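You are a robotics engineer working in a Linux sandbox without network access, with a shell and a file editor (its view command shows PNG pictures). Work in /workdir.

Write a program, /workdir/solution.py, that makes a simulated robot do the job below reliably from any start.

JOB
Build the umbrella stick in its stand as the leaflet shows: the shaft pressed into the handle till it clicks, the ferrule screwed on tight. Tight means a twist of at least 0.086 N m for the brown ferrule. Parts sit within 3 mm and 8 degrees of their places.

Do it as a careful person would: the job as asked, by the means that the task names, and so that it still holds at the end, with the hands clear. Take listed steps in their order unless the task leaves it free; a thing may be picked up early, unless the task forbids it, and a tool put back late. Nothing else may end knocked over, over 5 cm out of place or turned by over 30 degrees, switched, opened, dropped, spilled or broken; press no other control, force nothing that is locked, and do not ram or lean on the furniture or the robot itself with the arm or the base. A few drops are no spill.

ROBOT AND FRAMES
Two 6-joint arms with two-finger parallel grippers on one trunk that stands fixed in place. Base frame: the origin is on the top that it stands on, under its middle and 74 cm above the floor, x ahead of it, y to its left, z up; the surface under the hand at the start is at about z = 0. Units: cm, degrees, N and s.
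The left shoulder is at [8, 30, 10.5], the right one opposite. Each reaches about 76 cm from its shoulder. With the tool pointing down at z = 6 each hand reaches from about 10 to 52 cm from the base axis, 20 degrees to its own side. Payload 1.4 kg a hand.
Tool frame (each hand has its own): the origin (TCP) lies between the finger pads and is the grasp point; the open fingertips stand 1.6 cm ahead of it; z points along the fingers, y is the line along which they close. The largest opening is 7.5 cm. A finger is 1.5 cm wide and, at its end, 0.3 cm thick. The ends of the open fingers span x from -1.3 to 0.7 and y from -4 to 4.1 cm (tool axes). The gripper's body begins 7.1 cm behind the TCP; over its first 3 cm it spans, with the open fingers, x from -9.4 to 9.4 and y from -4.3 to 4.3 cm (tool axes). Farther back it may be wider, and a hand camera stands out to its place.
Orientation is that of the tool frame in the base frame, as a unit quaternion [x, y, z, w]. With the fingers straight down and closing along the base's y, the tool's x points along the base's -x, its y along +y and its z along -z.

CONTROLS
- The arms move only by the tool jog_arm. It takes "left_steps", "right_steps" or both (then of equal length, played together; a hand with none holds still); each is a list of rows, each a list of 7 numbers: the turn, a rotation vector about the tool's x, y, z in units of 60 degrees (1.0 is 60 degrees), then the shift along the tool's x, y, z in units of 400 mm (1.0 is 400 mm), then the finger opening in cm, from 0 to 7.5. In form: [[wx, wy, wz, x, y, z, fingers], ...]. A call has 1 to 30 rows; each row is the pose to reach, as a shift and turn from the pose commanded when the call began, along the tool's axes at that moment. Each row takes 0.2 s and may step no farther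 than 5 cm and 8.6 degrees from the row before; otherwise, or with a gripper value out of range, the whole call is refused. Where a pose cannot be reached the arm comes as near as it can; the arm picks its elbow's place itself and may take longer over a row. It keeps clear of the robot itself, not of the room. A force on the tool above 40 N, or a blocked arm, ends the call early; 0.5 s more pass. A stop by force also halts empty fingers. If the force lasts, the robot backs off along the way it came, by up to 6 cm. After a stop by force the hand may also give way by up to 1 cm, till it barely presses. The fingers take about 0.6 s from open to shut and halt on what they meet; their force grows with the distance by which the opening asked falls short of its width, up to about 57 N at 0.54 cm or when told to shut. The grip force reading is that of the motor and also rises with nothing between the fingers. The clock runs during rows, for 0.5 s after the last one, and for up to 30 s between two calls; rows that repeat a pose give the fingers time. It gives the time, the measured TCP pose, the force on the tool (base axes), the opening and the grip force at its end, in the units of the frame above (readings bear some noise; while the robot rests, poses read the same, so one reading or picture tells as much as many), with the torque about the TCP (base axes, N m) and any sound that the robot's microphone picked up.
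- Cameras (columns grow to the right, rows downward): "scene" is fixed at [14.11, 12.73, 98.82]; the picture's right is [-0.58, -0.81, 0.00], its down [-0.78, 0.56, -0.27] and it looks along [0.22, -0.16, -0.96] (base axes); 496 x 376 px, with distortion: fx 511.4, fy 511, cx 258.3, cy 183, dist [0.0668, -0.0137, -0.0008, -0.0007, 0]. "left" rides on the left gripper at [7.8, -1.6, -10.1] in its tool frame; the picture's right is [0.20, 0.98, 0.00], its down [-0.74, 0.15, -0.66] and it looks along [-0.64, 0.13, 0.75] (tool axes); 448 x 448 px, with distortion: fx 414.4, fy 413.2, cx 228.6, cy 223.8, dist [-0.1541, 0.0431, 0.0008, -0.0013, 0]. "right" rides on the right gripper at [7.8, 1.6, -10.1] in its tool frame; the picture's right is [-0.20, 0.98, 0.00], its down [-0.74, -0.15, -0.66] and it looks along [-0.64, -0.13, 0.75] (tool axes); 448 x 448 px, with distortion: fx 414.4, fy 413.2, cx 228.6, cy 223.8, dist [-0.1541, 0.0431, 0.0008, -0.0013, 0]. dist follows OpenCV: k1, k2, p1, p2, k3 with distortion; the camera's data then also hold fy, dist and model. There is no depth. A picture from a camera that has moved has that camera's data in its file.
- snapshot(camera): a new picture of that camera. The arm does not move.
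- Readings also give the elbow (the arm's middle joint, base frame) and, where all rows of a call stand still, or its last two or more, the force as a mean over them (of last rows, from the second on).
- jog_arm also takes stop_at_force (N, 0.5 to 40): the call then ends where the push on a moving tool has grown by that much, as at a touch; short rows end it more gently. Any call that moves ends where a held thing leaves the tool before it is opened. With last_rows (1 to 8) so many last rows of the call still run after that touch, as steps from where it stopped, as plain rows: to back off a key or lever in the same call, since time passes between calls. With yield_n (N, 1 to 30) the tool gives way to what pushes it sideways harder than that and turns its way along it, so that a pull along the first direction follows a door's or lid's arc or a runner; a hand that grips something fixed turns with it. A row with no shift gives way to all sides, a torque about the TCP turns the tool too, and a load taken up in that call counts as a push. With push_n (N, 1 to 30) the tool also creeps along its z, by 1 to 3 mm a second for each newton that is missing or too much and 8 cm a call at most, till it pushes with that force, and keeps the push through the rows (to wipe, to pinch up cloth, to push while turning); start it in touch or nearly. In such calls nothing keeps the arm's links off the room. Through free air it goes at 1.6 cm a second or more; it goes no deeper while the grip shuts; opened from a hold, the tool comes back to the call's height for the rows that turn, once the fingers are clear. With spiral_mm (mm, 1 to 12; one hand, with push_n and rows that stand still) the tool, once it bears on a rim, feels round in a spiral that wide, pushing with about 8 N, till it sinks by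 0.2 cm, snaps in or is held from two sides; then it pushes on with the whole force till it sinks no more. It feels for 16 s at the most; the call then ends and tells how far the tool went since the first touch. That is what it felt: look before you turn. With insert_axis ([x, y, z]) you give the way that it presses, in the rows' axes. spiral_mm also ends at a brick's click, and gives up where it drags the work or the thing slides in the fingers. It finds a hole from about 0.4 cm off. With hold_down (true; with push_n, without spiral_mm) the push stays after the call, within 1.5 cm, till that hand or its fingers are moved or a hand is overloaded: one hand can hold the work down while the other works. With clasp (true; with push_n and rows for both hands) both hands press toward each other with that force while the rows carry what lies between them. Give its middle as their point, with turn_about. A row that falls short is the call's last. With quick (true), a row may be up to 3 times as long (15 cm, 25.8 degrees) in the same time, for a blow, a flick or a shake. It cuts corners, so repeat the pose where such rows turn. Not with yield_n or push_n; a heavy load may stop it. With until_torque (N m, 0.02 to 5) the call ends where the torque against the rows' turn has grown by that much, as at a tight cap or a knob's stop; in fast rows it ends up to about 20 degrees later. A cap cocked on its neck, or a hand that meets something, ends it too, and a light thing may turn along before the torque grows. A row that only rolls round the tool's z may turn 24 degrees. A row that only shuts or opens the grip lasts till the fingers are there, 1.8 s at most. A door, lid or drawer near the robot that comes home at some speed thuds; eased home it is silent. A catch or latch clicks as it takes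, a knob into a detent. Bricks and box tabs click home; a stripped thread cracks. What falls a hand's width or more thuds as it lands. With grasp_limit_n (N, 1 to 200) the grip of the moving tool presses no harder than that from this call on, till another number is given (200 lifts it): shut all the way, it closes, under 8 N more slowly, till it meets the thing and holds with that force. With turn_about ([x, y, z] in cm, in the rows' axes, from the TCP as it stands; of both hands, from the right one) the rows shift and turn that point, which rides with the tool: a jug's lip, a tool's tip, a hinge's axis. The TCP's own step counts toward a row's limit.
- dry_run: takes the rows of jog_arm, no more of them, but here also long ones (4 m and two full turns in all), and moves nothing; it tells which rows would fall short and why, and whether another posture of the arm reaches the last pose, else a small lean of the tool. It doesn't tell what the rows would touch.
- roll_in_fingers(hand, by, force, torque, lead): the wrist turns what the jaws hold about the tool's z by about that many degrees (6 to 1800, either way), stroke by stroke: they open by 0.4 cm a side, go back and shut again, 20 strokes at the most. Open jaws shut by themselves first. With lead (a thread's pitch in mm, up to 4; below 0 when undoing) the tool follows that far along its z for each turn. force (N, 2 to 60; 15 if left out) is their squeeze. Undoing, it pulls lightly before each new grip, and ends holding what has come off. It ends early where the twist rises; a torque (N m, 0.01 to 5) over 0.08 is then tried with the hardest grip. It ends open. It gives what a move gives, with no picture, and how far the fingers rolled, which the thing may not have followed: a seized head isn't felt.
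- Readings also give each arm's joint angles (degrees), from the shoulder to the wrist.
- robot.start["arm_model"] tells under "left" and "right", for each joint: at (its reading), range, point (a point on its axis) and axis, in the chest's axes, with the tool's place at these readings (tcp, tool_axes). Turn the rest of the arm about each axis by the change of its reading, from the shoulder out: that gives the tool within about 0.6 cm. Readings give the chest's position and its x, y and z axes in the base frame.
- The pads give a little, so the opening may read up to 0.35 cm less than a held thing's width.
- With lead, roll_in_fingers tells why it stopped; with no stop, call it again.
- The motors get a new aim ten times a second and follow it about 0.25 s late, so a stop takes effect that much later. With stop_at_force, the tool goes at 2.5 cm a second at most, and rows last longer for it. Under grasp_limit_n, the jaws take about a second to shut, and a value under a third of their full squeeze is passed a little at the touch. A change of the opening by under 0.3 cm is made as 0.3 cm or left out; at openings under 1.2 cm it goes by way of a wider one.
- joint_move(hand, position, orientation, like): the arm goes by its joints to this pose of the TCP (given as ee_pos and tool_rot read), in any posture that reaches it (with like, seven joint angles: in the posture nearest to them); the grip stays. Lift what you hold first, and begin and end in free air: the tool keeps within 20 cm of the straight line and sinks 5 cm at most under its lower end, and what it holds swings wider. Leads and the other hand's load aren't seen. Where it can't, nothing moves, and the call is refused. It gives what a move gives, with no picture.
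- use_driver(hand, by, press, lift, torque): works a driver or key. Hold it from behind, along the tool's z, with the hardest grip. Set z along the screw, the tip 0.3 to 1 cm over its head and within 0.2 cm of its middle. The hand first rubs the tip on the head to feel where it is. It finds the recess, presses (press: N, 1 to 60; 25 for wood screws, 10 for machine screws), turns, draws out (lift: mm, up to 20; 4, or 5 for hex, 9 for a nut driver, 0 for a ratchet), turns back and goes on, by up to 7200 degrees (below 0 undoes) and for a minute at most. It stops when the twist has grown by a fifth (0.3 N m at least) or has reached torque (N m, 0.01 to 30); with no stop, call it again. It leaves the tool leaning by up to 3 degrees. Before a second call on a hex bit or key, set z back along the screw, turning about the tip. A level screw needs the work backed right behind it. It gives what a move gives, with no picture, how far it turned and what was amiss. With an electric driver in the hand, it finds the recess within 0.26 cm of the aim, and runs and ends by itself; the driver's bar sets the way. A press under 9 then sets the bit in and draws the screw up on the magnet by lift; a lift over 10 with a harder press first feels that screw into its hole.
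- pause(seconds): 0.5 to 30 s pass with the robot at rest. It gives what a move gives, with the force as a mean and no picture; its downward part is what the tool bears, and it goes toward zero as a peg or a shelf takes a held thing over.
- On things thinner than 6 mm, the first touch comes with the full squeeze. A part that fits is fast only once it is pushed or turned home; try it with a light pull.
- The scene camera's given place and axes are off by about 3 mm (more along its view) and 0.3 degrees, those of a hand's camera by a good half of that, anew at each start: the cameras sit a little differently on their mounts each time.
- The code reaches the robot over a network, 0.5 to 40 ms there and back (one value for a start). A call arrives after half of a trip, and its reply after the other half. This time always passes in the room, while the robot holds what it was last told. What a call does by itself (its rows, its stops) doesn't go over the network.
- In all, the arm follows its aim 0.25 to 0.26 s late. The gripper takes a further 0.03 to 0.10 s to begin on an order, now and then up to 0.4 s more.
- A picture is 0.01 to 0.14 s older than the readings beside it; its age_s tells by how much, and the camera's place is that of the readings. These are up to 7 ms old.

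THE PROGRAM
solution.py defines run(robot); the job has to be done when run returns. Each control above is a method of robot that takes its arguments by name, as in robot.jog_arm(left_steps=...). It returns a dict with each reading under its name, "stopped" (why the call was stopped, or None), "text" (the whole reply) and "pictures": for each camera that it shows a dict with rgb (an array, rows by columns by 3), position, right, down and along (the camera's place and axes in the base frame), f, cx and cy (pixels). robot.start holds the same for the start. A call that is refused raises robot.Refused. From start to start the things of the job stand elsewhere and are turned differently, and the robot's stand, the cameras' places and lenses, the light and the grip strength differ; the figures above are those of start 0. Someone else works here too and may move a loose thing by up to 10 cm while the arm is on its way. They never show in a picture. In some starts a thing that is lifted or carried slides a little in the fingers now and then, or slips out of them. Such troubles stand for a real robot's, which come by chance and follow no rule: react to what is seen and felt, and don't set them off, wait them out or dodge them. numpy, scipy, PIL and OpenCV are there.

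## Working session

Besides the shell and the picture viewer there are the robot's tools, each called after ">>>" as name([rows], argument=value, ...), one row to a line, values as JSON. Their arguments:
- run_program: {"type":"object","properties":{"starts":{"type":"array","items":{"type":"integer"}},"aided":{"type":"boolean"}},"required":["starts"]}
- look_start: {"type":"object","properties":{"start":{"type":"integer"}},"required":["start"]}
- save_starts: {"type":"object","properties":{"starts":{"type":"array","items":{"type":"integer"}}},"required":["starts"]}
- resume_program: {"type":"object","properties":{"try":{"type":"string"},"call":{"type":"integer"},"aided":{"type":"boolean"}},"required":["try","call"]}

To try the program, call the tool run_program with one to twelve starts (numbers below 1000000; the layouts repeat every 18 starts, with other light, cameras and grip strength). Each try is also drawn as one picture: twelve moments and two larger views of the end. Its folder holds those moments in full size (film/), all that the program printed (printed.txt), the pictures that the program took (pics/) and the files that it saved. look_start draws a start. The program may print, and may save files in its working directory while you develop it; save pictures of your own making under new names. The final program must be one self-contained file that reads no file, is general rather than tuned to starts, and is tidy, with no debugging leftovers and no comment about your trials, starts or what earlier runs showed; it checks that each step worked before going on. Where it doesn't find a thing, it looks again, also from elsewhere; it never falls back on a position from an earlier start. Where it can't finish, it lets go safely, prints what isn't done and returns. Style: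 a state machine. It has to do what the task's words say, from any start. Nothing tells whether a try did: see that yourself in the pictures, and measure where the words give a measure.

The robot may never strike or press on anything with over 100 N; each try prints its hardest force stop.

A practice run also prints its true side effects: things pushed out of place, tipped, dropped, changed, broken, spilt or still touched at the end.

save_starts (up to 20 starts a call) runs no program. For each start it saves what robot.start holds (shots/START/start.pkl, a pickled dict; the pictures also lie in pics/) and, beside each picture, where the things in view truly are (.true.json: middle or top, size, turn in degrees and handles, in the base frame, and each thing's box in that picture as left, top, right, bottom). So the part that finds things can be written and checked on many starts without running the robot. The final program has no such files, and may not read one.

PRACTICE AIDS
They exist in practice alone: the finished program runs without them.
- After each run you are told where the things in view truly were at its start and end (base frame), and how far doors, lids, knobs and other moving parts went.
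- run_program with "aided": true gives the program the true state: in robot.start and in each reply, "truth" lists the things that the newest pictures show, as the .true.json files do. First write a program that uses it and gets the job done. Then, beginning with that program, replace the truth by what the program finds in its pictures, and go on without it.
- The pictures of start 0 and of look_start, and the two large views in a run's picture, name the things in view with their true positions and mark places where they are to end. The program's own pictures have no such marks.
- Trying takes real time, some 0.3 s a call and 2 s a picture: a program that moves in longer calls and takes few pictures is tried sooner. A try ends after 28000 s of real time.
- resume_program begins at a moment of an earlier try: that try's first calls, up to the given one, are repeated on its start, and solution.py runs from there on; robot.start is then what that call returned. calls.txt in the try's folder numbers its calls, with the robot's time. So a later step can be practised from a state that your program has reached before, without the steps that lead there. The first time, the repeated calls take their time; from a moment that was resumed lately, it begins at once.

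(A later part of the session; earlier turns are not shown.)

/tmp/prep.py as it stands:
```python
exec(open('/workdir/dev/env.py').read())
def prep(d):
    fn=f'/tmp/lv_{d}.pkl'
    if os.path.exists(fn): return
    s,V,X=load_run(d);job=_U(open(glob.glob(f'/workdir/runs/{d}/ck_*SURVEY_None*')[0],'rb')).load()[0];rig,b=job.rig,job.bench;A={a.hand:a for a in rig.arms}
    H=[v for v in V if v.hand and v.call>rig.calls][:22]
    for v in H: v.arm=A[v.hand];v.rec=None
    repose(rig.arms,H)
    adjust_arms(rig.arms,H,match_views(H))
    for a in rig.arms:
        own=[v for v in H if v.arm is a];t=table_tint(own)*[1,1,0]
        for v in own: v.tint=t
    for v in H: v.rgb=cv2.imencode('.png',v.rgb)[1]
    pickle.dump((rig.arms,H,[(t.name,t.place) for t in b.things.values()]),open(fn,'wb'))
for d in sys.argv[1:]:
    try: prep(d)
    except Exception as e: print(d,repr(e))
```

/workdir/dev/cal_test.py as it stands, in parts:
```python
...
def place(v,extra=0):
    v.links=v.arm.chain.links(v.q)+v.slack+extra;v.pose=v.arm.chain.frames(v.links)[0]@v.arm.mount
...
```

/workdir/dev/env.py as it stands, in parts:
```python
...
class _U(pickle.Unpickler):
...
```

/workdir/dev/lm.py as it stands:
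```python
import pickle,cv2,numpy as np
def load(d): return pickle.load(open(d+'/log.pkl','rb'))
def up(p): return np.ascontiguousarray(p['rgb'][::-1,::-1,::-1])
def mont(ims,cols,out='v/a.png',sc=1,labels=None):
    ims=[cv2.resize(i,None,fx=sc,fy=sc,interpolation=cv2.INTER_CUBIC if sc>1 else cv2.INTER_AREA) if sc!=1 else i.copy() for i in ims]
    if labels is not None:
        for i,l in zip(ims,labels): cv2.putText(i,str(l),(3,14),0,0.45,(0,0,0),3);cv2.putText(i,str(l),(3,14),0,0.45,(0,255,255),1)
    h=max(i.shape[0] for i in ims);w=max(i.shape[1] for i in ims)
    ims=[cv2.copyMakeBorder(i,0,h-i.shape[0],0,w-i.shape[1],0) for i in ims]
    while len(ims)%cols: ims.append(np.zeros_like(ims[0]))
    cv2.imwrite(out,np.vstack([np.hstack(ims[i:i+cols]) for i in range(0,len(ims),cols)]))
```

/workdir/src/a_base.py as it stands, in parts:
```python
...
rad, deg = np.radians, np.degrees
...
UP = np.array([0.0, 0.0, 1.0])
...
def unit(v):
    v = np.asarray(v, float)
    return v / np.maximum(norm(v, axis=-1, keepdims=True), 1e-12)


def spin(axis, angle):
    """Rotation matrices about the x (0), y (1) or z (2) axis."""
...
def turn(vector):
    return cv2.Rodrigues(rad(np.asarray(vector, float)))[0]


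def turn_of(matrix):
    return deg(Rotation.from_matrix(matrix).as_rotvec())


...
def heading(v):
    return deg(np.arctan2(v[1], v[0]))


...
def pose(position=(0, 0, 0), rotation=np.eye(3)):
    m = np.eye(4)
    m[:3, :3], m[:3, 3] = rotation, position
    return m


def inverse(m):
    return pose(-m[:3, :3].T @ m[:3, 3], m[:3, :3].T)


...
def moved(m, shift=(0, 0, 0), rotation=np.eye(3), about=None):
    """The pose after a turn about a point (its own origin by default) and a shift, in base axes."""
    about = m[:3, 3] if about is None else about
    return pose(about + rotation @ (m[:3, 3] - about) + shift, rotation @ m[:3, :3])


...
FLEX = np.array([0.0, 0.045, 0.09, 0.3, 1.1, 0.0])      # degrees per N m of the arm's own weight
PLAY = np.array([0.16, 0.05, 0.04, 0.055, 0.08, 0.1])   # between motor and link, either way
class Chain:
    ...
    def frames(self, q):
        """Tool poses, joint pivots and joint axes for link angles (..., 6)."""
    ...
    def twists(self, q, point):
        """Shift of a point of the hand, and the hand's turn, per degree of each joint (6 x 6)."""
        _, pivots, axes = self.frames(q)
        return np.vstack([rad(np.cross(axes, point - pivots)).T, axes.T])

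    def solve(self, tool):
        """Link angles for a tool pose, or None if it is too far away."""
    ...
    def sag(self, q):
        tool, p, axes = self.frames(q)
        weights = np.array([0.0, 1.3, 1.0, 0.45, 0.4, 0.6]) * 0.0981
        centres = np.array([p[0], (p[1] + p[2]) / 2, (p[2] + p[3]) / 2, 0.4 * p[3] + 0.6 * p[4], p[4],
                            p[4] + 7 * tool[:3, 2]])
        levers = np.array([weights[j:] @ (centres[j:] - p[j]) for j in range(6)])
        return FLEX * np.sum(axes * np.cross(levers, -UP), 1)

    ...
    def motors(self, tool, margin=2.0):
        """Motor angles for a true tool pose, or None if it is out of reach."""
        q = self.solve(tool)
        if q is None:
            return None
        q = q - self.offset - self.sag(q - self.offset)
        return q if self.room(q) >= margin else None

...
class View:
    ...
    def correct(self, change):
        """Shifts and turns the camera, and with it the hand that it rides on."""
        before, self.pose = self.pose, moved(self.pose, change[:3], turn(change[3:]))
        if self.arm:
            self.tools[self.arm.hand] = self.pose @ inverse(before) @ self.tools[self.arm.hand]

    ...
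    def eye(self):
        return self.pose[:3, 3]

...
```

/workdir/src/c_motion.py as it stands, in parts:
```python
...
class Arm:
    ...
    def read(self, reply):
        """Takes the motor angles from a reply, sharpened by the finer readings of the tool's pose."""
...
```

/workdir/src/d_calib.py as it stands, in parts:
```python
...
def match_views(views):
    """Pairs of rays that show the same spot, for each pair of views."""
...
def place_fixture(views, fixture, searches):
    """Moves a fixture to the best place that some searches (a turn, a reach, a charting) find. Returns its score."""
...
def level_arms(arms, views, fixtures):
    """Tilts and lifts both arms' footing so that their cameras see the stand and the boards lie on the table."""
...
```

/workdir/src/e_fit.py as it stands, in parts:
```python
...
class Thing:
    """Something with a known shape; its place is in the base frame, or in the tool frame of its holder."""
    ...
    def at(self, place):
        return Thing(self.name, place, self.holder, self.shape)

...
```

View /workdir/v/a.png

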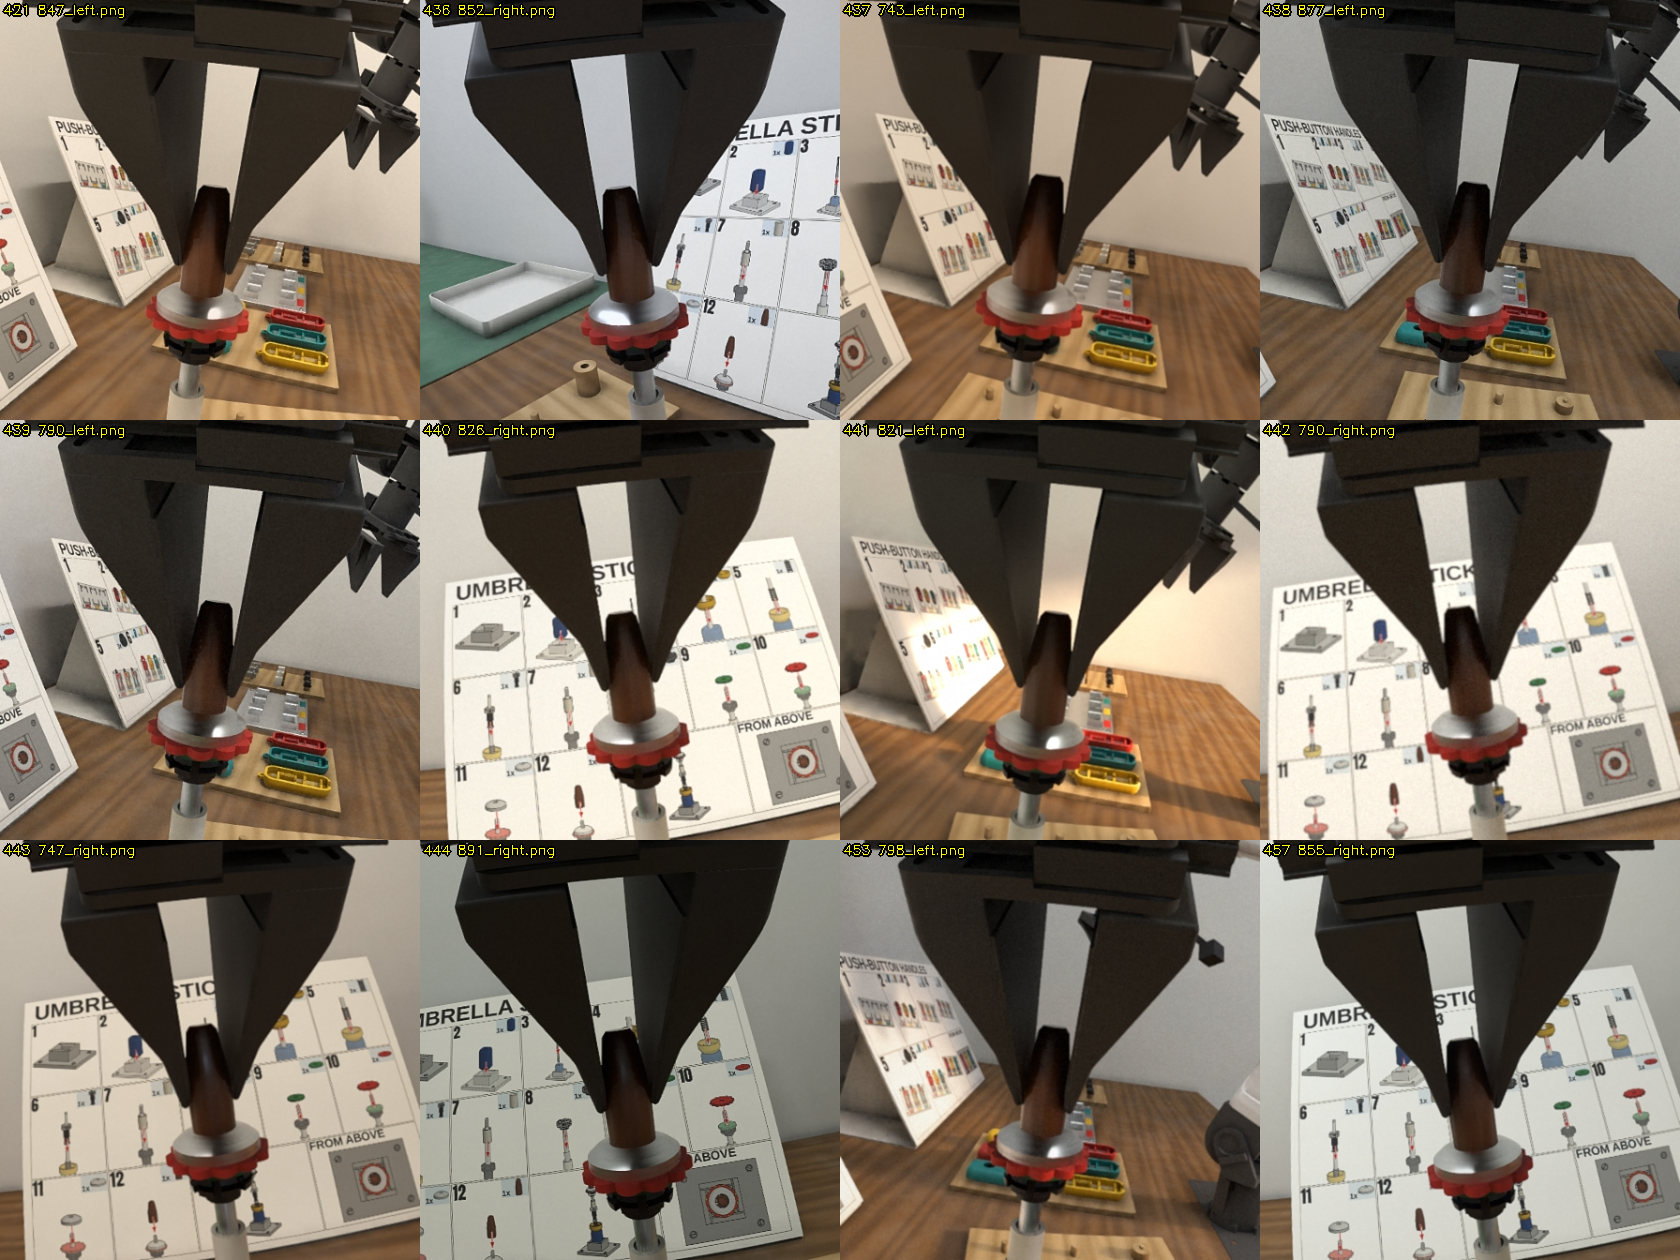

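View /workdir/runs/039_start444/film.png

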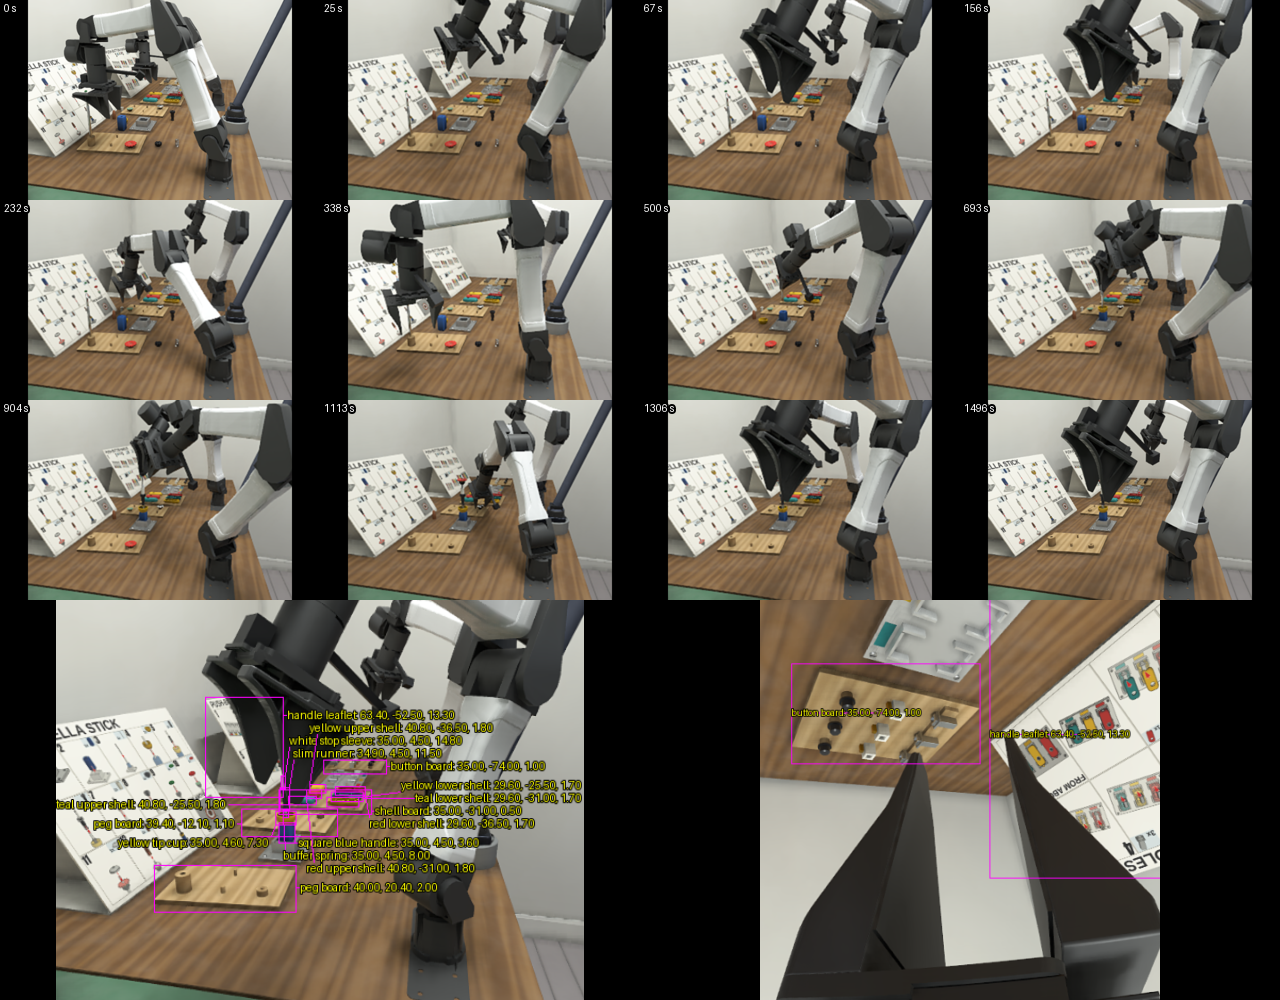

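```bash
cd /workdir && OMP_NUM_THREADS=1 python /tmp/prep.py 039_start421 039_start439 039_start457; cat > /tmp/lv3.py <<'E'
exec(open('/workdir/dev/env.py').read())
for d in ('039_start421','038_start421','039_start439','034_start385'):
    arms,H,fx=_U(open(f'/tmp/lv_{d}.pkl','rb')).load()
    for v in H: v.rgb=cv2.imdecode(v.rgb,1)
    F=[Thing(n,p) for n,p in fx];print(d)
    place_fixture(H,F[0],[(0,(4.5,4.5,1.5),colour_chart)]);print('stand',F[0].place[:3,3],turn_of(F[0].place[:3,:3]))
    guess=pose(F[0].place[:3,3],spin(2,heading(F[0].place[:3,0])))@inverse(fx[0][1])
    for f in F[1:]:
        f.place=guess@f.place;print(' guess',f.place[:3,3],heading(f.place[:3,0]))
        for nm,W in (('all',H),('left',[v for v in H if v.hand=='left']),('right',[v for v in H if v.hand=='right'])):
          for srch in [(0,(2,2,1.5),colour_chart),(0,(0.5,0.5,0.8),edge_chart)]:
            o=f.at(f.place);sc=place_fixture(W,o,[srch]);print('   ',nm,srch[2].__name__,round(sc,2),(o.place-f.place)[:3,3],turn_of(o.place[:3,:3]@f.place[:3,:3].T))
E
OMP_NUM_THREADS=1 python /tmp/lv3.py 2>&1 | cut -c1-140
```

```text
039_start421
stand [35.31  3.24 -0.48] [ 0.78  0.83 -2.29]
 guess [ 26.45 -12.27  -0.48] 9.899841438068414
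    all colour_chart 0.57 [-0.04  0.26 -0.1 ] [ 1.15  0.91 -0.6 ]
    all edge_chart 0.57 [-0.03  0.26 -0.1 ] [ 1.13  0.83 -0.54]
    left colour_chart 0.67 [ 0.2  -0.03 -0.44] [ 0.43  0.38 -0.42]
    left edge_chart 0.67 [ 0.19 -0.04 -0.45] [ 0.46  0.33 -0.39]
    right colour_chart 0.0 [0. 0. 0.] [0. 0. 0.]
    right edge_chart 0.68 [-0.15  0.02  0.25] [ 0.1   1.43 -0.48]
 guess [34.85 20.9  -0.48] 162.174881544196
    all colour_chart 0.54 [-0.01  0.01  0.18] [ 0.22  1.08 -1.17]
    all edge_chart 0.6 [-0.04 -0.05  0.22] [-0.03  1.04 -1.36]
    left colour_chart 0.61 [ 0.41 -0.07 -0.27] [1.26 1.24 0.27]
    left edge_chart 0.61 [ 0.4  -0.07 -0.26] [1.23 1.23 0.19]
    right colour_chart 0.65 [ 0.08 -0.    0.21] [ 0.81  1.98 -0.1 ]
    right edge_chart 0.68 [ 0.07 -0.02  0.23] [ 0.75  1.94 -0.21]
038_start421
stand [35.4   3.12 -0.54] [ 0.4   0.94 -2.62]
 guess [ 26.45 -12.34  -0.54] 9.567392287956494
    all colour_chart 0.61 [ 0.02  0.25 -0.05] [ 1.37  1.14 -0.4 ]
    all edge_chart 0.55 [ 0.02  0.25 -0.04] [ 1.31  1.1  -0.33]
    left colour_chart 0.71 [ 0.25 -0.13 -0.5 ] [ 0.45 -0.03  0.1 ]
    left edge_chart 0.71 [ 0.25 -0.13 -0.5 ] [ 0.45 -0.03  0.1 ]
    right colour_chart 0.0 [0. 0. 0.] [0. 0. 0.]
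    right edge_chart 0.69 [-0.06  0.    0.32] [ 0.13  1.55 -0.18]
 guess [35.04 20.78 -0.54] 161.8582289838693
    all colour_chart 0.49 [-0.8  -0.48  0.7 ] [-1.6   0.41 -2.4 ]
    all edge_chart 0.51 [-0.35 -0.17  0.34] [-0.81  0.65 -2.07]
    left colour_chart 0.48 [ 1.18 -0.73 -0.  ] [-0.82 -0.1  -1.07]
    left edge_chart 0.55 [ 0.28 -0.14 -0.28] [0.78 0.77 0.28]
    right colour_chart 0.67 [0.06 0.02 0.14] [ 0.48  1.82 -0.22]
    right edge_chart 0.67 [0.06 0.02 0.14] [ 0.48  1.82 -0.21]
039_start439
stand [35.46  3.18 -0.68] [ 0.15  0.83 -2.66]
 guess [ 26.55 -12.32  -0.68] 9.235942477717835
    all colour_chart 0.55 [ 0.    0.33 -0.09] [ 1.74  1.19 -0.06]
    all edge_chart 0.52 [-0.01  0.32 -0.09] [ 1.67  1.18 -0.01]
    left colour_chart 0.6 [ 0.16  0.04 -0.46] [ 1.09 -0.17  0.59]
    left edge_chart 0.6 [ 0.16  0.04 -0.46] [ 1.1  -0.17  0.59]
    right colour_chart 0.0 [0. 0. 0.] [0. 0. 0.]
    right edge_chart 0.73 [-0.1   0.06  0.3 ] [-0.06  1.57  0.06]
 guess [35.23 20.77 -0.68] 161.66679837662056
    all colour_chart 0.61 [-0.07  0.17  0.04] [ 0.24  1.24 -0.51]
    all edge_chart 0.59 [-0.1   0.13  0.07] [ 0.09  1.22 -0.75]
    left colour_chart 0.56 [ 0.44  0.08 -0.48] [1.85 1.14 1.46]
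    left edge_chart 0.48 [ 0.21 -0.02 -0.29] [1.18 1.2  0.96]
    right colour_chart 0.71 [-0.08  0.11  0.12] [0.38 1.63 0.  ]
    right edge_chart 0.71 [-0.08  0.11  0.12] [0.38 1.64 0.01]
034_start385
stand [35.39  3.22 -0.63] [ 0.4   0.92 -2.48]
 guess [ 26.44 -12.27  -0.63] 9.504298627650932
    all colour_chart 0.64 [ 0.07  0.24 -0.06] [ 1.21  1.01 -0.25]
    all edge_chart 0.59 [ 0.04  0.23 -0.05] [ 1.13  0.94 -0.29]
    left colour_chart 0.71 [ 0.27 -0.07 -0.45] [ 0.53 -0.15  0.2 ]
    left edge_chart 0.69 [ 0.27 -0.08 -0.45] [ 0.55 -0.18  0.21]
    right colour_chart 0.0 [0. 0. 0.] [0. 0. 0.]
    right edge_chart 0.74 [-0.04  0.02  0.26] [-0.13  1.5  -0.16]
 guess [35.08 20.89 -0.63] 161.79905406766443
    all colour_chart 0.53 [-0.81 -0.51  0.72] [-1.56  0.3  -1.92]
    all edge_chart 0.56 [-0.29 -0.2   0.31] [0.33 1.44 0.31]
    left colour_chart 0.5 [ 0.98 -0.75  0.14] [-1.04  0.16 -1.09]
    left edge_chart 0.55 [ 0.16 -0.13 -0.19] [0.58 0.86 0.35]
    right colour_chart 0.7 [-0.01  0.05  0.16] [0.73 1.84 0.09]
    right edge_chart 0.7 [-0.01  0.05  0.16] [0.73 1.84 0.09]
```

```bash
cd /workdir && cat > /tmp/lv4.py <<'E'
exec(open('/workdir/dev/env.py').read())
def load(fn):
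    arms,H,fx=_U(open(fn,'rb')).load()
    for v in H: v.rgb=cv2.imdecode(v.rgb,1)
    return arms,H,fx
def disagreement(H,F):
    out=[]
    for f in F:
        P=[]
        for h in('left','right'):
            o=f.at(f.place);sc=place_fixture([v for v in H if v.hand==h],o,[(0,(0.5,0.5,0.8),edge_chart)]);P.append(o.place[:3,3] if sc>.5 else np.nan*UP)
        out.append(P[0]-P[1])
    return out
if sys.argv[0].endswith('lv4.py'):
  for fn in sys.argv[1:]:
    arms,H,fx=load(fn);F=[Thing(n,p) for n,p in fx]
    pf=fn.replace('lv_','pairs_')
    if not os.path.exists(pf): pickle.dump(match_views(H),open(pf,'wb'))
    pairs=pickle.load(open(pf,'rb'));n=collections.Counter()
    for i,j,a,b in pairs: n[H[i].hand[0]+H[j].hand[0]]+=len(a)
    level_arms(arms,H,F)
    print(fn[8:-4],int(fn[-7:-4])%18,*disagreement(H,F),n['ll'],n['lr'],n['rr'],flush=True)
E
A=$(ls /tmp/lv_*.pkl | awk 'NR%2==0'); B=$(ls /tmp/lv_*.pkl | awk 'NR%2==1')
time (OMP_NUM_THREADS=1 python /tmp/lv4.py $A >/tmp/o1 2>&1 & OMP_NUM_THREADS=1 python /tmp/lv4.py $B > /tmp/o2 2>&1; wait); cat /tmp/o1 /tmp/o2 | sort -k2 -n | cut -c1-120
```

```text
034_start378 0 [ 0.04  0.03 -0.02] [-0.08  0.11  0.02] [-0.1  -0.01  0.1 ] 2448 5185 2731
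038_start432 0 [ 0.14  0.04 -0.1 ] [ 0.03 -0.02 -0.05] [ 0.14  0.22 -0.12] 1385 2656 3016
034_start379 1 [-0.08  0.06 -0.01] [ 0.   -0.08  0.02] [-0.1   0.1   0.05] 3007 6418 3720
038_start433 1 [-0.05 -0.02  0.04] [-0.03 -0.16  0.1 ] [-0.05 -0.04  0.16] 1801 4131 2513
034_start380 2 [ 0.13  0.04 -0.21] [ 0.13 -0.02 -0.23] [ 0.16  0.02 -0.27] 1909 3859 3480
038_start434 2 [ 0.16 -0.05 -0.23] [ 0.11 -0.06 -0.25] [ 0.14 -0.04 -0.3 ] 1780 4197 2677
034_start381 3 [ 0.22 -0.07 -0.18] [ 0.01  0.03 -0.12] [ 0.31 -0.14 -0.16] 3746 4939 1937
038_start435 3 [ 0.07 -0.21 -0.01] [ 0.06  0.18 -0.18] [ 0.39 -0.04 -0.27] 3919 4936 2090
034_start382 4 [-0.17  0.07  0.13] [-0.09 -0.01  0.06] [-0.08  0.05  0.11] 1746 3843 2987
034_start383 5 [ 0.05 -0.06  0.02] [ 0.2  -0.18 -0.1 ] [-0.12 -0.17  0.23] 2884 4996 2710
036_start401 5 [-0.21 -0.13  0.17] [ 0.01 -0.1   0.07] [-0.34 -0.26  0.32] 1875 3792 3147
034_start384 6 [-0.12  0.04  0.14] [-0.15  0.08  0.16] [-0.11  0.06  0.2 ] 3035 5636 2796
036_start402 6 [-0.12  0.    0.07] [-0.04 -0.13  0.08] [-0.01  0.06  0.08] 3262 5800 2778
034_start385 7 [ 0.2  -0.05 -0.3 ] [ 0.32 -0.11 -0.71] [ 0.18 -0.18 -0.34] 1725 3678 1998
036_start403 7 [ 0.25 -0.03 -0.43] [ 0.29 -0.09 -0.7 ] [ 0.09 -0.16 -0.35] 1311 3623 2893
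038_start421 7 [ 0.28 -0.06 -0.48] [ 0.32 -0.14 -0.81] [ 0.22 -0.16 -0.42] 1341 2619 3096
039_start421 7 [ 0.28 -0.04 -0.42] [ 0.35 -0.06 -0.69] [ 0.34 -0.06 -0.49] 1268 2697 3546
039_start439 7 [ 0.16 -0.01 -0.31] [ 0.28 -0.02 -0.76] [nan nan nan] 1218 3607 2850
039_start457 7 [ 0.26 -0.08 -0.38] [ 0.33 -0.18 -0.59] [ 0.13 -0.22 -0.27] 2166 4423 3184
034_start386 8 [-0.03 -0.01  0.01] [ 0.09 -0.09 -0.1 ] [-0.03 -0.03  0.01] 1665 4210 2408
036_start404 8 [ 0.01 -0.04 -0.03] [ 0.   -0.08 -0.05] [-0.07 -0.09  0.1 ] 2362 6005 3585
036_start405 9 [ 0.03  0.01 -0.01] [ 0.13 -0.01 -0.09] [-0.21 -0.18  0.14] 2291 4522 2387
036_start406 10 [ 0.01  0.03 -0.02] [-0.02 -0.02 -0.14] [-0.01  0.11  0.03] 2298 4897 2860
036_start407 11 [-0.04 -0.02  0.04] [ 0.05 -0.05 -0.01] [-0.01  0.05  0.02] 2610 4905 2309
038_start425 11 [-0.02 -0.05  0.06] [ 0.15 -0.16 -0.06] [-0.13 -0.11  0.13] 1609 2731 1252
036_start408 12 [ 0.09 -0.2  -0.08] [ 0.36 -0.21 -0.23] [-0.22 -0.1   0.11] 1251 2807 2862
038_start426 12 [ 0.06 -0.1  -0.06] [ 0.28 -0.13 -0.14] [-0.11 -0.08  0.03] 2172 4542 2304
036_start409 13 [ 0.02 -0.02  0.02] [ 0.16 -0.02 -0.04] [-0.15 -0.06  0.18] 2918 4649 2314
038_start427 13 [-0.13 -0.03  0.14] [ 0.42  0.18 -0.32] [-0.34 -0.13  0.29] 3243 4733 2697
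036_start410 14 [ 0.03  0.05 -0.04] [ 0.02 -0.02 -0.1 ] [ 0.3   0.1  -0.09] 2239 4483 2602
038_start428 14 [ 0.02  0.03 -0.04] [ 0.03 -0.08 -0.17] [ 0.33  0.06 -0.07] 1752 3575 2038
034_start375 15 [-0.12 -0.04  0.13] [ 0.02 -0.02  0.14] [-0.11  0.02  0.2 ] 2088 3087 2520
036_start411 15 [-0.1   0.01  0.17] [ 0.03 -0.06  0.06] [-0.45  0.07  0.44] 2129 3503 2479
038_start429 15 [-0.04 -0.02  0.09] [-0.01 -0.02  0.1 ] [-0.26  0.08  0.16] 2936 3116 1608
034_start376 16 [-0.13  0.03  0.03] [ 0.08 -0.04 -0.12] [-0.2   0.07  0.19] 2796 4611 2313
036_start412 16 [-0.06 -0.02  0.  ] [ 0.02 -0.08 -0.06] [ 0.05  0.32 -0.05] 2917 5863 3284
038_start430 16 [-0.11  0.01  0.13] [-0.09 -0.19  0.06] [-0.08  0.1   0.16] 1572 2784 2985
034_start377 17 [ 0.34  0.26 -0.38] [ 0.28  0.06 -0.49] [ 0.19  0.09 -0.08] 1667 3030 3314
038_start431 17 [nan nan nan] [ 0.43 -0.41 -0.83] [-0.09 -0.1   0.03] 1978 3730 2828
real	5m17.865s
user	10m9.276s
sys	0m6.791s
```

```bash
cd /workdir && cat > /tmp/ba.py <<'E'
exec(open('/tmp/lv4.py').read().split('if sys.argv[0]')[0])
def extras(view,links,kinds):
    ch=view.arm.chain;tool,p,axes=ch.frames(links);eye=view.eye;cols=[];sd=[];tw=ch.twists(links,eye)
    def rot(a,piv): return np.r_[rad(np.cross(a,eye-piv)),a]
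    def sh(a): return np.r_[a,0,0,0]
    for k in kinds:
        if k=='shift': cols+=[sh(a) for a in np.eye(3)];sd+=[.3]*3
        if k=='tilt': cols+=[rot(a,p[0]) for a in np.eye(3)[:2]];sd+=[.7]*2
        if k=='flex': s=ch.sag(view.motors)/np.maximum(FLEX,1e-9)*np.array([0,.045,.09,.3,1.1,0]);cols+=[tw[:,j]*s[j] for j in(1,2,3,4)];sd+=[1.5]*4
        if k=='len': cols+=[sh(unit(p[j+1]-p[j])) for j in(1,2,3)];sd+=[.3]*3
        if k=='gain': cols+=[tw[:,j]*(view.motors[j]-[20,20,70,50,90,0][j])/100 for j in range(6)];sd+=[2.]*6
        if k=='skew':
            for j in(1,2,3):
                u=unit(p[j+1]-p[j]);cols+=[rot(u,p[j]),rot(np.cross(u,axes[j]),p[j])];sd+=[.5]*2
        if k=='focal': pass
    return np.array(cols).reshape(-1,6).T,np.array(sd)
def adjust(arms, views, pairs,kinds):
    sd=extras(views[0],views[0].motors,kinds)[1];m=12+len(sd)
    doubt = np.r_[np.tile(np.r_[np.repeat([4.0, 0.17], 6),sd], 2), np.tile(0.5 * PLAY + 0.01, len(views))]
    x = np.zeros(len(doubt))
    for step in range(20):
        for k, arm in enumerate(arms):
            own = x[m * k:]
            arm.chain.offset, arm.mount = own[:6].copy(), moved(arm.nominal_mount, own[6:9], turn(own[9:12]))
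        effects = np.zeros((len(views), 6, len(x)))
        for i, view in enumerate(views):
            k, jitter, chain = m * arms.index(view.arm), slice(2*m + 6 * i, 2*m+6 + 6 * i), view.arm.chain
            links = chain.links(view.motors) + view.slack + x[jitter]
            tool = chain.frames(links)[0]
            view.pose, view.tools[view.arm.hand] = tool @ view.arm.mount, tool
            E=extras(view,links,kinds)[0];view.correct(E@x[k+12:k+m]);effects[i,:,k+12:k+m]=E
            effects[i, :, k:k + 6] = effects[i, :, jitter] = chain.twists(links, view.eye)
            effects[i, :3, k + 6:k + 9] = effects[i, 3:, k + 9:k + 12] = tool[:3, :3]
        normal, slope, cost = np.diag(doubt ** -2.0), x / doubt ** 2, 0
        for i, j, a, b in pairs:
            a, b, base = a @ views[i].pose[:3, :3].T, b @ views[j].pose[:3, :3].T, views[j].eye - views[i].eye
            across, turn_a, turn_b = np.cross(a, b), np.cross(a, np.cross(b, base)), np.cross(b, np.cross(base, a))
            scale = views[i].focal[0] / np.sqrt((turn_a ** 2 + turn_b ** 2).sum(1))
            miss = across @ base * scale
            weight = 1 / (1 + (miss / max(0.5, 40 * 0.6 ** step)) ** 2);cost+=.25*np.log(1+4*miss**2).sum()
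            rows = np.c_[-across, rad(turn_a), across, rad(turn_b)] * scale[:, None]
            effect = np.vstack([effects[i], effects[j]])
            normal += effect.T @ (rows.T @ (rows * weight[:, None])) @ effect
            slope += effect.T @ (rows.T @ (miss * weight))
        x -= np.linalg.solve(normal, slope)
    z=(x/doubt)**2
    return cost,z[:2*m].sum(),z[2*m:].sum(),x[:2*m].reshape(2,m)
if sys.argv[0].endswith('ba.py'):
  for d in sys.argv[2:]:
    arms,H,fx=load(f'/tmp/lv_{d}.pkl');pairs=pickle.load(open(f'/tmp/pairs_{d}.pkl','rb'))
    for kinds in sys.argv[1].split('/'):
        c,p,j,x=adjust(arms,H,pairs,kinds.split(','))
        print(d,kinds,'cost %.0f prior %.0f jitter %.0f'%(c,p,j),x[0,12:],x[1,12:] if kinds!='none' else x[:,6:].ravel(),flush=True)
E
K=none/shift/tilt/flex/len/gain/skew
time (OMP_NUM_THREADS=1 python /tmp/ba.py $K 039_start457 038_start431 036_start407 >/tmp/o1 2>&1 & OMP_NUM_THREADS=1 python /tmp/ba.py $K 036_start403 034_start377 034_start380 > /tmp/o2 2>&1; wait); cat /tmp/o1 /tmp/o2 | cut -c1-170
```

```text
039_start457 none cost 773 prior 16 jitter 64 [] [-0.05  0.09 -0.05 -0.35  0.28 -0.02  0.03 -0.03 -0.2  -0.08 -0.36  0.01]
039_start457 shift cost 764 prior 18 jitter 66 [-0.02  0.08  0.11] [ 0.02 -0.08 -0.11]
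039_start457 tilt cost 727 prior 15 jitter 38 [-0.48  0.92] [-0.5 -0.9]
039_start457 flex cost 766 prior 14 jitter 55 [-0.5  -0.9   0.28  1.28] [-0.11 -0.64  0.02 -0.08]
039_start457 len cost 769 prior 20 jitter 56 [-0.11 -0.23  0.11] [-0.01 -0.12  0.07]
039_start457 gain cost 759 prior 12 jitter 47 [-0.72 -0.97 -0.74 -0.01 -1.07 -0.12] [ 0.26 -0.27 -0.39 -0.1   0.17 -0.25]
039_start457 skew cost 759 prior 17 jitter 41 [-0.43 -0.32 -0.21  0.06 -0.13 -0.47] [-0.01 -0.02 -0.03 -0.21  0.19 -0.32]
038_start431 none cost 810 prior 7 jitter 31 [] [ 0.05  0.18  0.05 -0.02  0.15 -0.04 -0.09 -0.19  0.06 -0.05 -0.21  0.03]
038_start431 shift cost 809 prior 7 jitter 30 [-0.01 -0.1   0.05] [ 0.01  0.1  -0.05]
038_start431 tilt cost 805 prior 5 jitter 29 [-0.23  0.28] [-0.03 -0.28]
038_start431 flex cost 808 prior 7 jitter 26 [-0.36 -0.76 -0.4   0.04] [-0.01 -0.96  0.05 -0.32]
038_start431 len cost 809 prior 7 jitter 28 [0.08 0.01 0.12] [0.05 0.01 0.14]
038_start431 gain cost 807 prior 6 jitter 20 [-0.27 -0.21  0.16  0.67  0.1   0.08] [ 0.49  0.11 -0.21  0.27  0.25  0.4 ]
038_start431 skew cost 807 prior 7 jitter 22 [-0.06 -0.08 -0.47  0.19  0.2  -0.1 ] [-0.27  0.08  0.04  0.19  0.01 -0.01]
036_start407 none cost 968 prior 3 jitter 17 [] [-0.05  0.06 -0.13 -0.1   0.01 -0.01 -0.02 -0.08  0.    0.04 -0.01  0.02]
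036_start407 shift cost 968 prior 3 jitter 17 [-0.01 -0.01 -0.  ] [0.01 0.01 0.  ]
036_start407 tilt cost 968 prior 3 jitter 17 [-0.03 -0.05] [0.04 0.05]
036_start407 flex cost 967 prior 3 jitter 14 [-0.28 -0.53  0.01  0.05] [-0.11 -0.14  0.12  0.42]
036_start407 len cost 968 prior 4 jitter 14 [-0.02 -0.08  0.08] [-0.04  0.03  0.04]
036_start407 gain cost 967 prior 3 jitter 12 [ 0.07 -0.3  -0.21  0.05 -0.09  0.17] [ 0.2  -0.22 -0.27 -0.16 -0.28 -0.09]
036_start407 skew cost 967 prior 3 jitter 13 [ 0.13 -0.03  0.01  0.01 -0.07 -0.08] [-0.09 -0.1  -0.04  0.07  0.02  0.19]
036_start403 none cost 785 prior 22 jitter 43 [] [-0.28 -0.01  0.16 -0.1   0.46  0.01 -0.28  0.02  0.19 -0.07 -0.32 -0.01]
036_start403 shift cost 780 prior 23 jitter 43 [-0.02  0.09  0.11] [ 0.02 -0.09 -0.11]
036_start403 tilt cost 758 prior 17 jitter 26 [-0.57  0.81] [-0.34 -0.74]
036_start403 flex cost 774 prior 14 jitter 35 [-0.4  -0.54 -0.89  1.2 ] [ 0.32 -0.54 -0.87 -0.48]
036_start403 len cost 783 prior 22 jitter 39 [-0.11 -0.21  0.29] [-0.08  0.01 -0.09]
036_start403 gain cost 771 prior 13 jitter 27 [-0.19 -0.22 -0.1   0.55 -0.78  0.16] [ 0.7   0.34 -0.14  0.43  0.44  0.3 ]
036_start403 skew cost 775 prior 19 jitter 41 [-0.46  0.03 -0.17  0.35 -0.01 -0.58] [-0.03  0.09  0.11  0.16  0.21  0.03]
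034_start377 none cost 661 prior 12 jitter 34 [] [-0.03  0.17  0.18 -0.09  0.32 -0.03  0.02  0.02 -0.39 -0.01 -0.02 -0.01]
034_start377 shift cost 659 prior 13 jitter 35 [-0.01 -0.07 -0.  ] [0.01 0.07 0.  ]
034_start377 tilt cost 656 prior 11 jitter 32 [-0.11  0.37] [-0.12 -0.33]
034_start377 flex cost 659 prior 10 jitter 29 [-0.31 -0.3  -0.3   0.82] [-0.06 -0.4   0.91  0.48]
034_start377 len cost 661 prior 10 jitter 32 [ 0.01 -0.01  0.2 ] [ 0.04 -0.01 -0.07]
034_start377 gain cost 660 prior 9 jitter 25 [-0.61 -0.38  0.05  0.43 -0.47 -0.16] [ 0.22 -0.22 -0.46 -0.49 -0.23 -0.23]
034_start377 skew cost 659 prior 12 jitter 25 [-0.36 -0.16 -0.44  0.29  0.26 -0.18] [-0.03  0.08 -0.03 -0.21 -0.05 -0.25]
034_start380 none cost 721 prior 11 jitter 21 [] [-0.03  0.07  0.   -0.11  0.34 -0.02  0.18 -0.03 -0.25  0.01 -0.24  0.01]
034_start380 shift cost 722 prior 11 jitter 21 [-0.01  0.   -0.05] [ 0.01 -0.    0.05]
034_start380 tilt cost 712 prior 8 jitter 15 [-0.07  0.44] [-0.04 -0.43]
034_start380 flex cost 718 prior 9 jitter 16 [-0.47 -0.67  0.14  0.83] [-0.02 -0.75  0.28 -0.24]
034_start380 len cost 721 prior 10 jitter 19 [-0.05 -0.14  0.1 ] [ 0.03 -0.1   0.02]
034_start380 gain cost 717 prior 8 jitter 14 [-0.13 -0.64 -0.45  0.02 -0.47  0.11] [ 0.48 -0.17 -0.4  -0.12  0.28  0.12]
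034_start380 skew cost 719 prior 9 jitter 18 [-0.39 -0.02  0.04  0.1   0.   -0.19] [-0.11  0.02 -0.06 -0.13  0.05 -0.39]
real	0m14.794s
user	0m28.201s
sys	0m0.176s
```

```bash
cd /workdir && sed -i 's/sd+=\[.7\]\*2/sd+=[1.0]*2/' /tmp/ba.py && cat > /tmp/ba2.py <<'E'
exec(open('/tmp/ba.py').read().split("if sys.argv[0].endswith('ba.py')")[0])
for fn in sys.argv[1:]:
    d=fn[8:-4];arms,H,fx=load(fn);pairs=pickle.load(open(f'/tmp/pairs_{d}.pkl','rb'));R={}
    for kinds in ('none','tilt','tilt,shift','tilt,flex','tilt,len','tilt,gain','tilt,skew'):
        c,p,j,x=adjust(arms,H,pairs,kinds.split(','));R[kinds]=(c+p+j,x)
    b=R['tilt'][0]
    print(d,int(d[-3:])%18,'gain',np.array([round(b-v[0]) for k,v in R.items() if k!='tilt']),'tilt',R['tilt'][1][:,12:].ravel().round(1),'flex',R['tilt,flex'][1][:,14:].ravel().round(1),flush=True)
E
A=$(ls /tmp/lv_*.pkl | awk 'NR%2==0'); B=$(ls /tmp/lv_*.pkl | awk 'NR%2==1')
time (OMP_NUM_THREADS=1 python /tmp/ba2.py $A >/tmp/o1 2>&1 & OMP_NUM_THREADS=1 python /tmp/ba2.py $B > /tmp/o2 2>&1; wait); cat /tmp/o1 /tmp/o2 | sort -k2 -n | cut -c1-150
```

```text
034_start378 0 gain [-2  0  7  2 10  4] tilt [ 0.2  0.1  0.2 -0.1] flex [-0.3 -0.4 -0.1 -0.5  0.  -0.5 -0.8 -0.2]
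038_start432 0 gain [-2  0  7  4 12  7] tilt [ 0.3  0.  -0.  -0. ] flex [-0.6  0.1 -0.1 -0.1  0.1 -1.7  0.6  0.3]
034_start379 1 gain [-3  2 14  3 23  6] tilt [-0.1 -0.1 -0.2  0.1] flex [ 0.8 -0.8  0.9  0.4 -0.  -0.4  0.7  0.5]
038_start433 1 gain [-2  2  9  4 17 10] tilt [-0.1 -0.2 -0.   0.2] flex [ 0.9 -0.9  0.1  0.1 -0.  -0.6 -0.   0.1]
034_start380 2 gain [-19   0   6   2   8   2] tilt [-0.1  0.5 -0.1 -0.4] flex [-0.7 -0.6 -0.2  0.2  0.1 -0.7  0.6  0.3]
038_start434 2 gain [-19   0  11   7  10   7] tilt [-0.1  0.5 -0.4 -0.4] flex [-0.4 -0.4 -0.4 -0.   0.  -2.2  1.3  0.4]
034_start381 3 gain [-12  11  10  21  23  18] tilt [-0.4  0.1 -0.7  0. ] flex [ 0.4 -0.2 -0.8  0.5  0.2 -0.1  0.4  0.3]
038_start435 3 gain [-7 19 10 23 25 29] tilt [-0.4  0.2 -0.4 -0. ] flex [ 0.2 -0.1 -0.8  0.7  0.5 -0.6  0.5  0.2]
034_start382 4 gain [-10   3   6   3  10   4] tilt [-0.2 -0.3 -0.3  0.3] flex [-0.4  0.4  0.4  0.4 -0.4 -1.1  0.3 -0.3]
034_start383 5 gain [-5 11 13 13 26  5] tilt [ 0.  -0.2 -0.2  0.2] flex [-0.9 -0.1 -0.5 -0.1  0.4 -1.1  0.4  0.6]
036_start401 5 gain [-14   5   9   6  25   8] tilt [-0.3 -0.2 -0.7  0.1] flex [-0.2 -1.5 -0.1 -0.   0.1 -1.3 -0.   0. ]
034_start384 6 gain [-15   0   8   3  15   7] tilt [ 0.3 -0.4  0.3  0.4] flex [-0.4 -1.2 -0.2 -0.7  0.1 -0.7  0.8  0.1]
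036_start402 6 gain [-14   0   4   2  15  23] tilt [ 0.3 -0.4  0.   0.4] flex [-0.3 -0.7  0.3  0.4 -0.1  0.   0.4  0.5]
034_start385 7 gain [-51   0   6   3   8   9] tilt [-0.7  0.8 -0.3 -0.7] flex [-0.5 -0.5 -0.4  0.4 -0.  -0.2 -0.1 -0.1]
036_start403 7 gain [-51   2  11   2  17   8] tilt [-0.6  0.9 -0.4 -0.7] flex [-0.2 -0.9 -0.9  0.4  0.3  0.2 -0.9  0.1]
038_start421 7 gain [-48   0   3   6   9  15] tilt [-0.7  0.8 -0.6 -1. ] flex [-0.2 -0.7  0.3  0.5 -0.2 -0.2 -0.  -0.1]
039_start421 7 gain [-54   0  10   4  14   9] tilt [-0.6  0.9 -0.4 -0.9] flex [-0.9  0.2 -1.   0.3 -0.3 -0.5  0.4 -0.1]
039_start439 7 gain [-45   1   7   4   7  10] tilt [-0.7  0.9 -0.5 -0.6] flex [-0.5 -0.4 -0.6  0.3  0.1 -0.8  0.5  0. ]
039_start457 7 gain [-76   2   7   7  11  24] tilt [-0.5  0.9 -0.5 -0.9] flex [-0.3 -1.4  0.   0.2 -0.  -0.2  0.2  0.5]
034_start386 8 gain [-2  2  9 12 15  8] tilt [ 0.   0.2 -0.2 -0.1] flex [-0.4  0.2 -0.2 -0.1  0.2 -2.1  0.1 -0.2]
036_start404 8 gain [-3  5 10 13 17  7] tilt [ 0.2  0.1  0.  -0.1] flex [-0.3  0.3 -0.1  0.1  0.6 -1.9  0.1  0.3]
036_start405 9 gain [-3  1  7  7  9  6] tilt [-0.3  0.1 -0.  -0. ] flex [-0.2 -0.3 -0.6  0.3 -0.3 -0.1 -0.2  0.4]
036_start406 10 gain [ 0  2  2  2  4 10] tilt [-0.  -0.  -0.1  0. ] flex [-0.1 -0.4  0.3 -0.2  0.1 -0.2  0.3  0.4]
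036_start407 11 gain [-1  0  3  2  5  4] tilt [-0.  -0.   0.   0.1] flex [-0.3 -0.5 -0.   0.1 -0.1 -0.2  0.1  0.4]
038_start425 11 gain [0 0 6 5 9 8] tilt [ 0.  0.  0. -0.] flex [-0.3 -0.1 -0.7  0.4 -0.4 -0.4  0.2 -0.2]
036_start408 12 gain [-18  15  11  17  30  13] tilt [-0.1  0.3 -0.7 -0.3] flex [-0.1 -1.1  0.3  0.5  0.6 -1.9  0.3  0.4]
038_start426 12 gain [-15  33  24  37  46  26] tilt [ 0.1  0.2 -0.4 -0.3] flex [-0.3 -1.1 -0.5  0.1  1.1 -2.4  0.6  0.9]
036_start409 13 gain [-2  5  5  8  9  7] tilt [-0.  -0.1 -0.2  0.1] flex [ 0.1 -0.8 -0.1  0.4  0.2 -0.7 -0.1 -0.1]
038_start427 13 gain [-3  4  5  5 14 12] tilt [-0.2  0.  -0.3 -0. ] flex [ 0.2 -0.9 -0.1 -0.   0.2 -0.9 -0.2  0. ]
036_start410 14 gain [-4  5  4  5  5  1] tilt [ 0.2  0.1  0.3 -0.1] flex [-0.5  0.   0.3 -0.1 -0.4 -0.7  0.  -0.1]
038_start428 14 gain [-6  2  7  3  9  4] tilt [ 0.4  0.2  0.3 -0.2] flex [-0.4 -0.6  0.8 -0.2 -0.  -1.1  0.7  0.1]
034_start375 15 gain [-2  3  5  5  8  4] tilt [ 0.3  0.   0.2 -0. ] flex [ 0.1 -0.9  0.   0.   0.2 -0.9 -0.1 -0.1]
036_start411 15 gain [-4  1  3  2  5 10] tilt [ 0.2  0.1  0.3 -0. ] flex [ 0.1 -0.5  0.4  0.2  0.4 -0.1 -0.   0.2]
038_start429 15 gain [-2  1 12  4 17  7] tilt [ 0.3 -0.   0.2  0. ] flex [ 0.  -0.4 -0.   0.2  0.9 -1.3  1.1  0.3]
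034_start376 16 gain [-1  2  2  3  7  5] tilt [ 0.1 -0.1  0.   0.1] flex [-0.  -0.5 -0.1  0.3  0.2 -0.2  0.   0.2]
036_start412 16 gain [-10   2   8   8  17   7] tilt [-0.  -0.4 -0.1  0.3] flex [-0.2 -0.6 -0.7 -0.1  0.1 -1.1  0.3  0. ]
038_start430 16 gain [-4  0  3  2  6  3] tilt [-0.2 -0.1 -0.3  0.1] flex [-0.2 -0.1  0.2  0.1 -0.5 -0.1  0.2  0.2]
034_start377 17 gain [-9  0 11  4 12  9] tilt [-0.1  0.4 -0.1 -0.3] flex [-0.5 -0.3 -0.7  0.2  0.1 -0.4  1.2  0.9]
038_start431 17 gain [-8  1  5  3 12  9] tilt [-0.2  0.3 -0.  -0.3] flex [-0.3 -0.8 -0.5 -0.4  0.1 -0.8  0.2  0. ]
real	1m33.931s
user	3m0.919s
sys	0m0.305s
```

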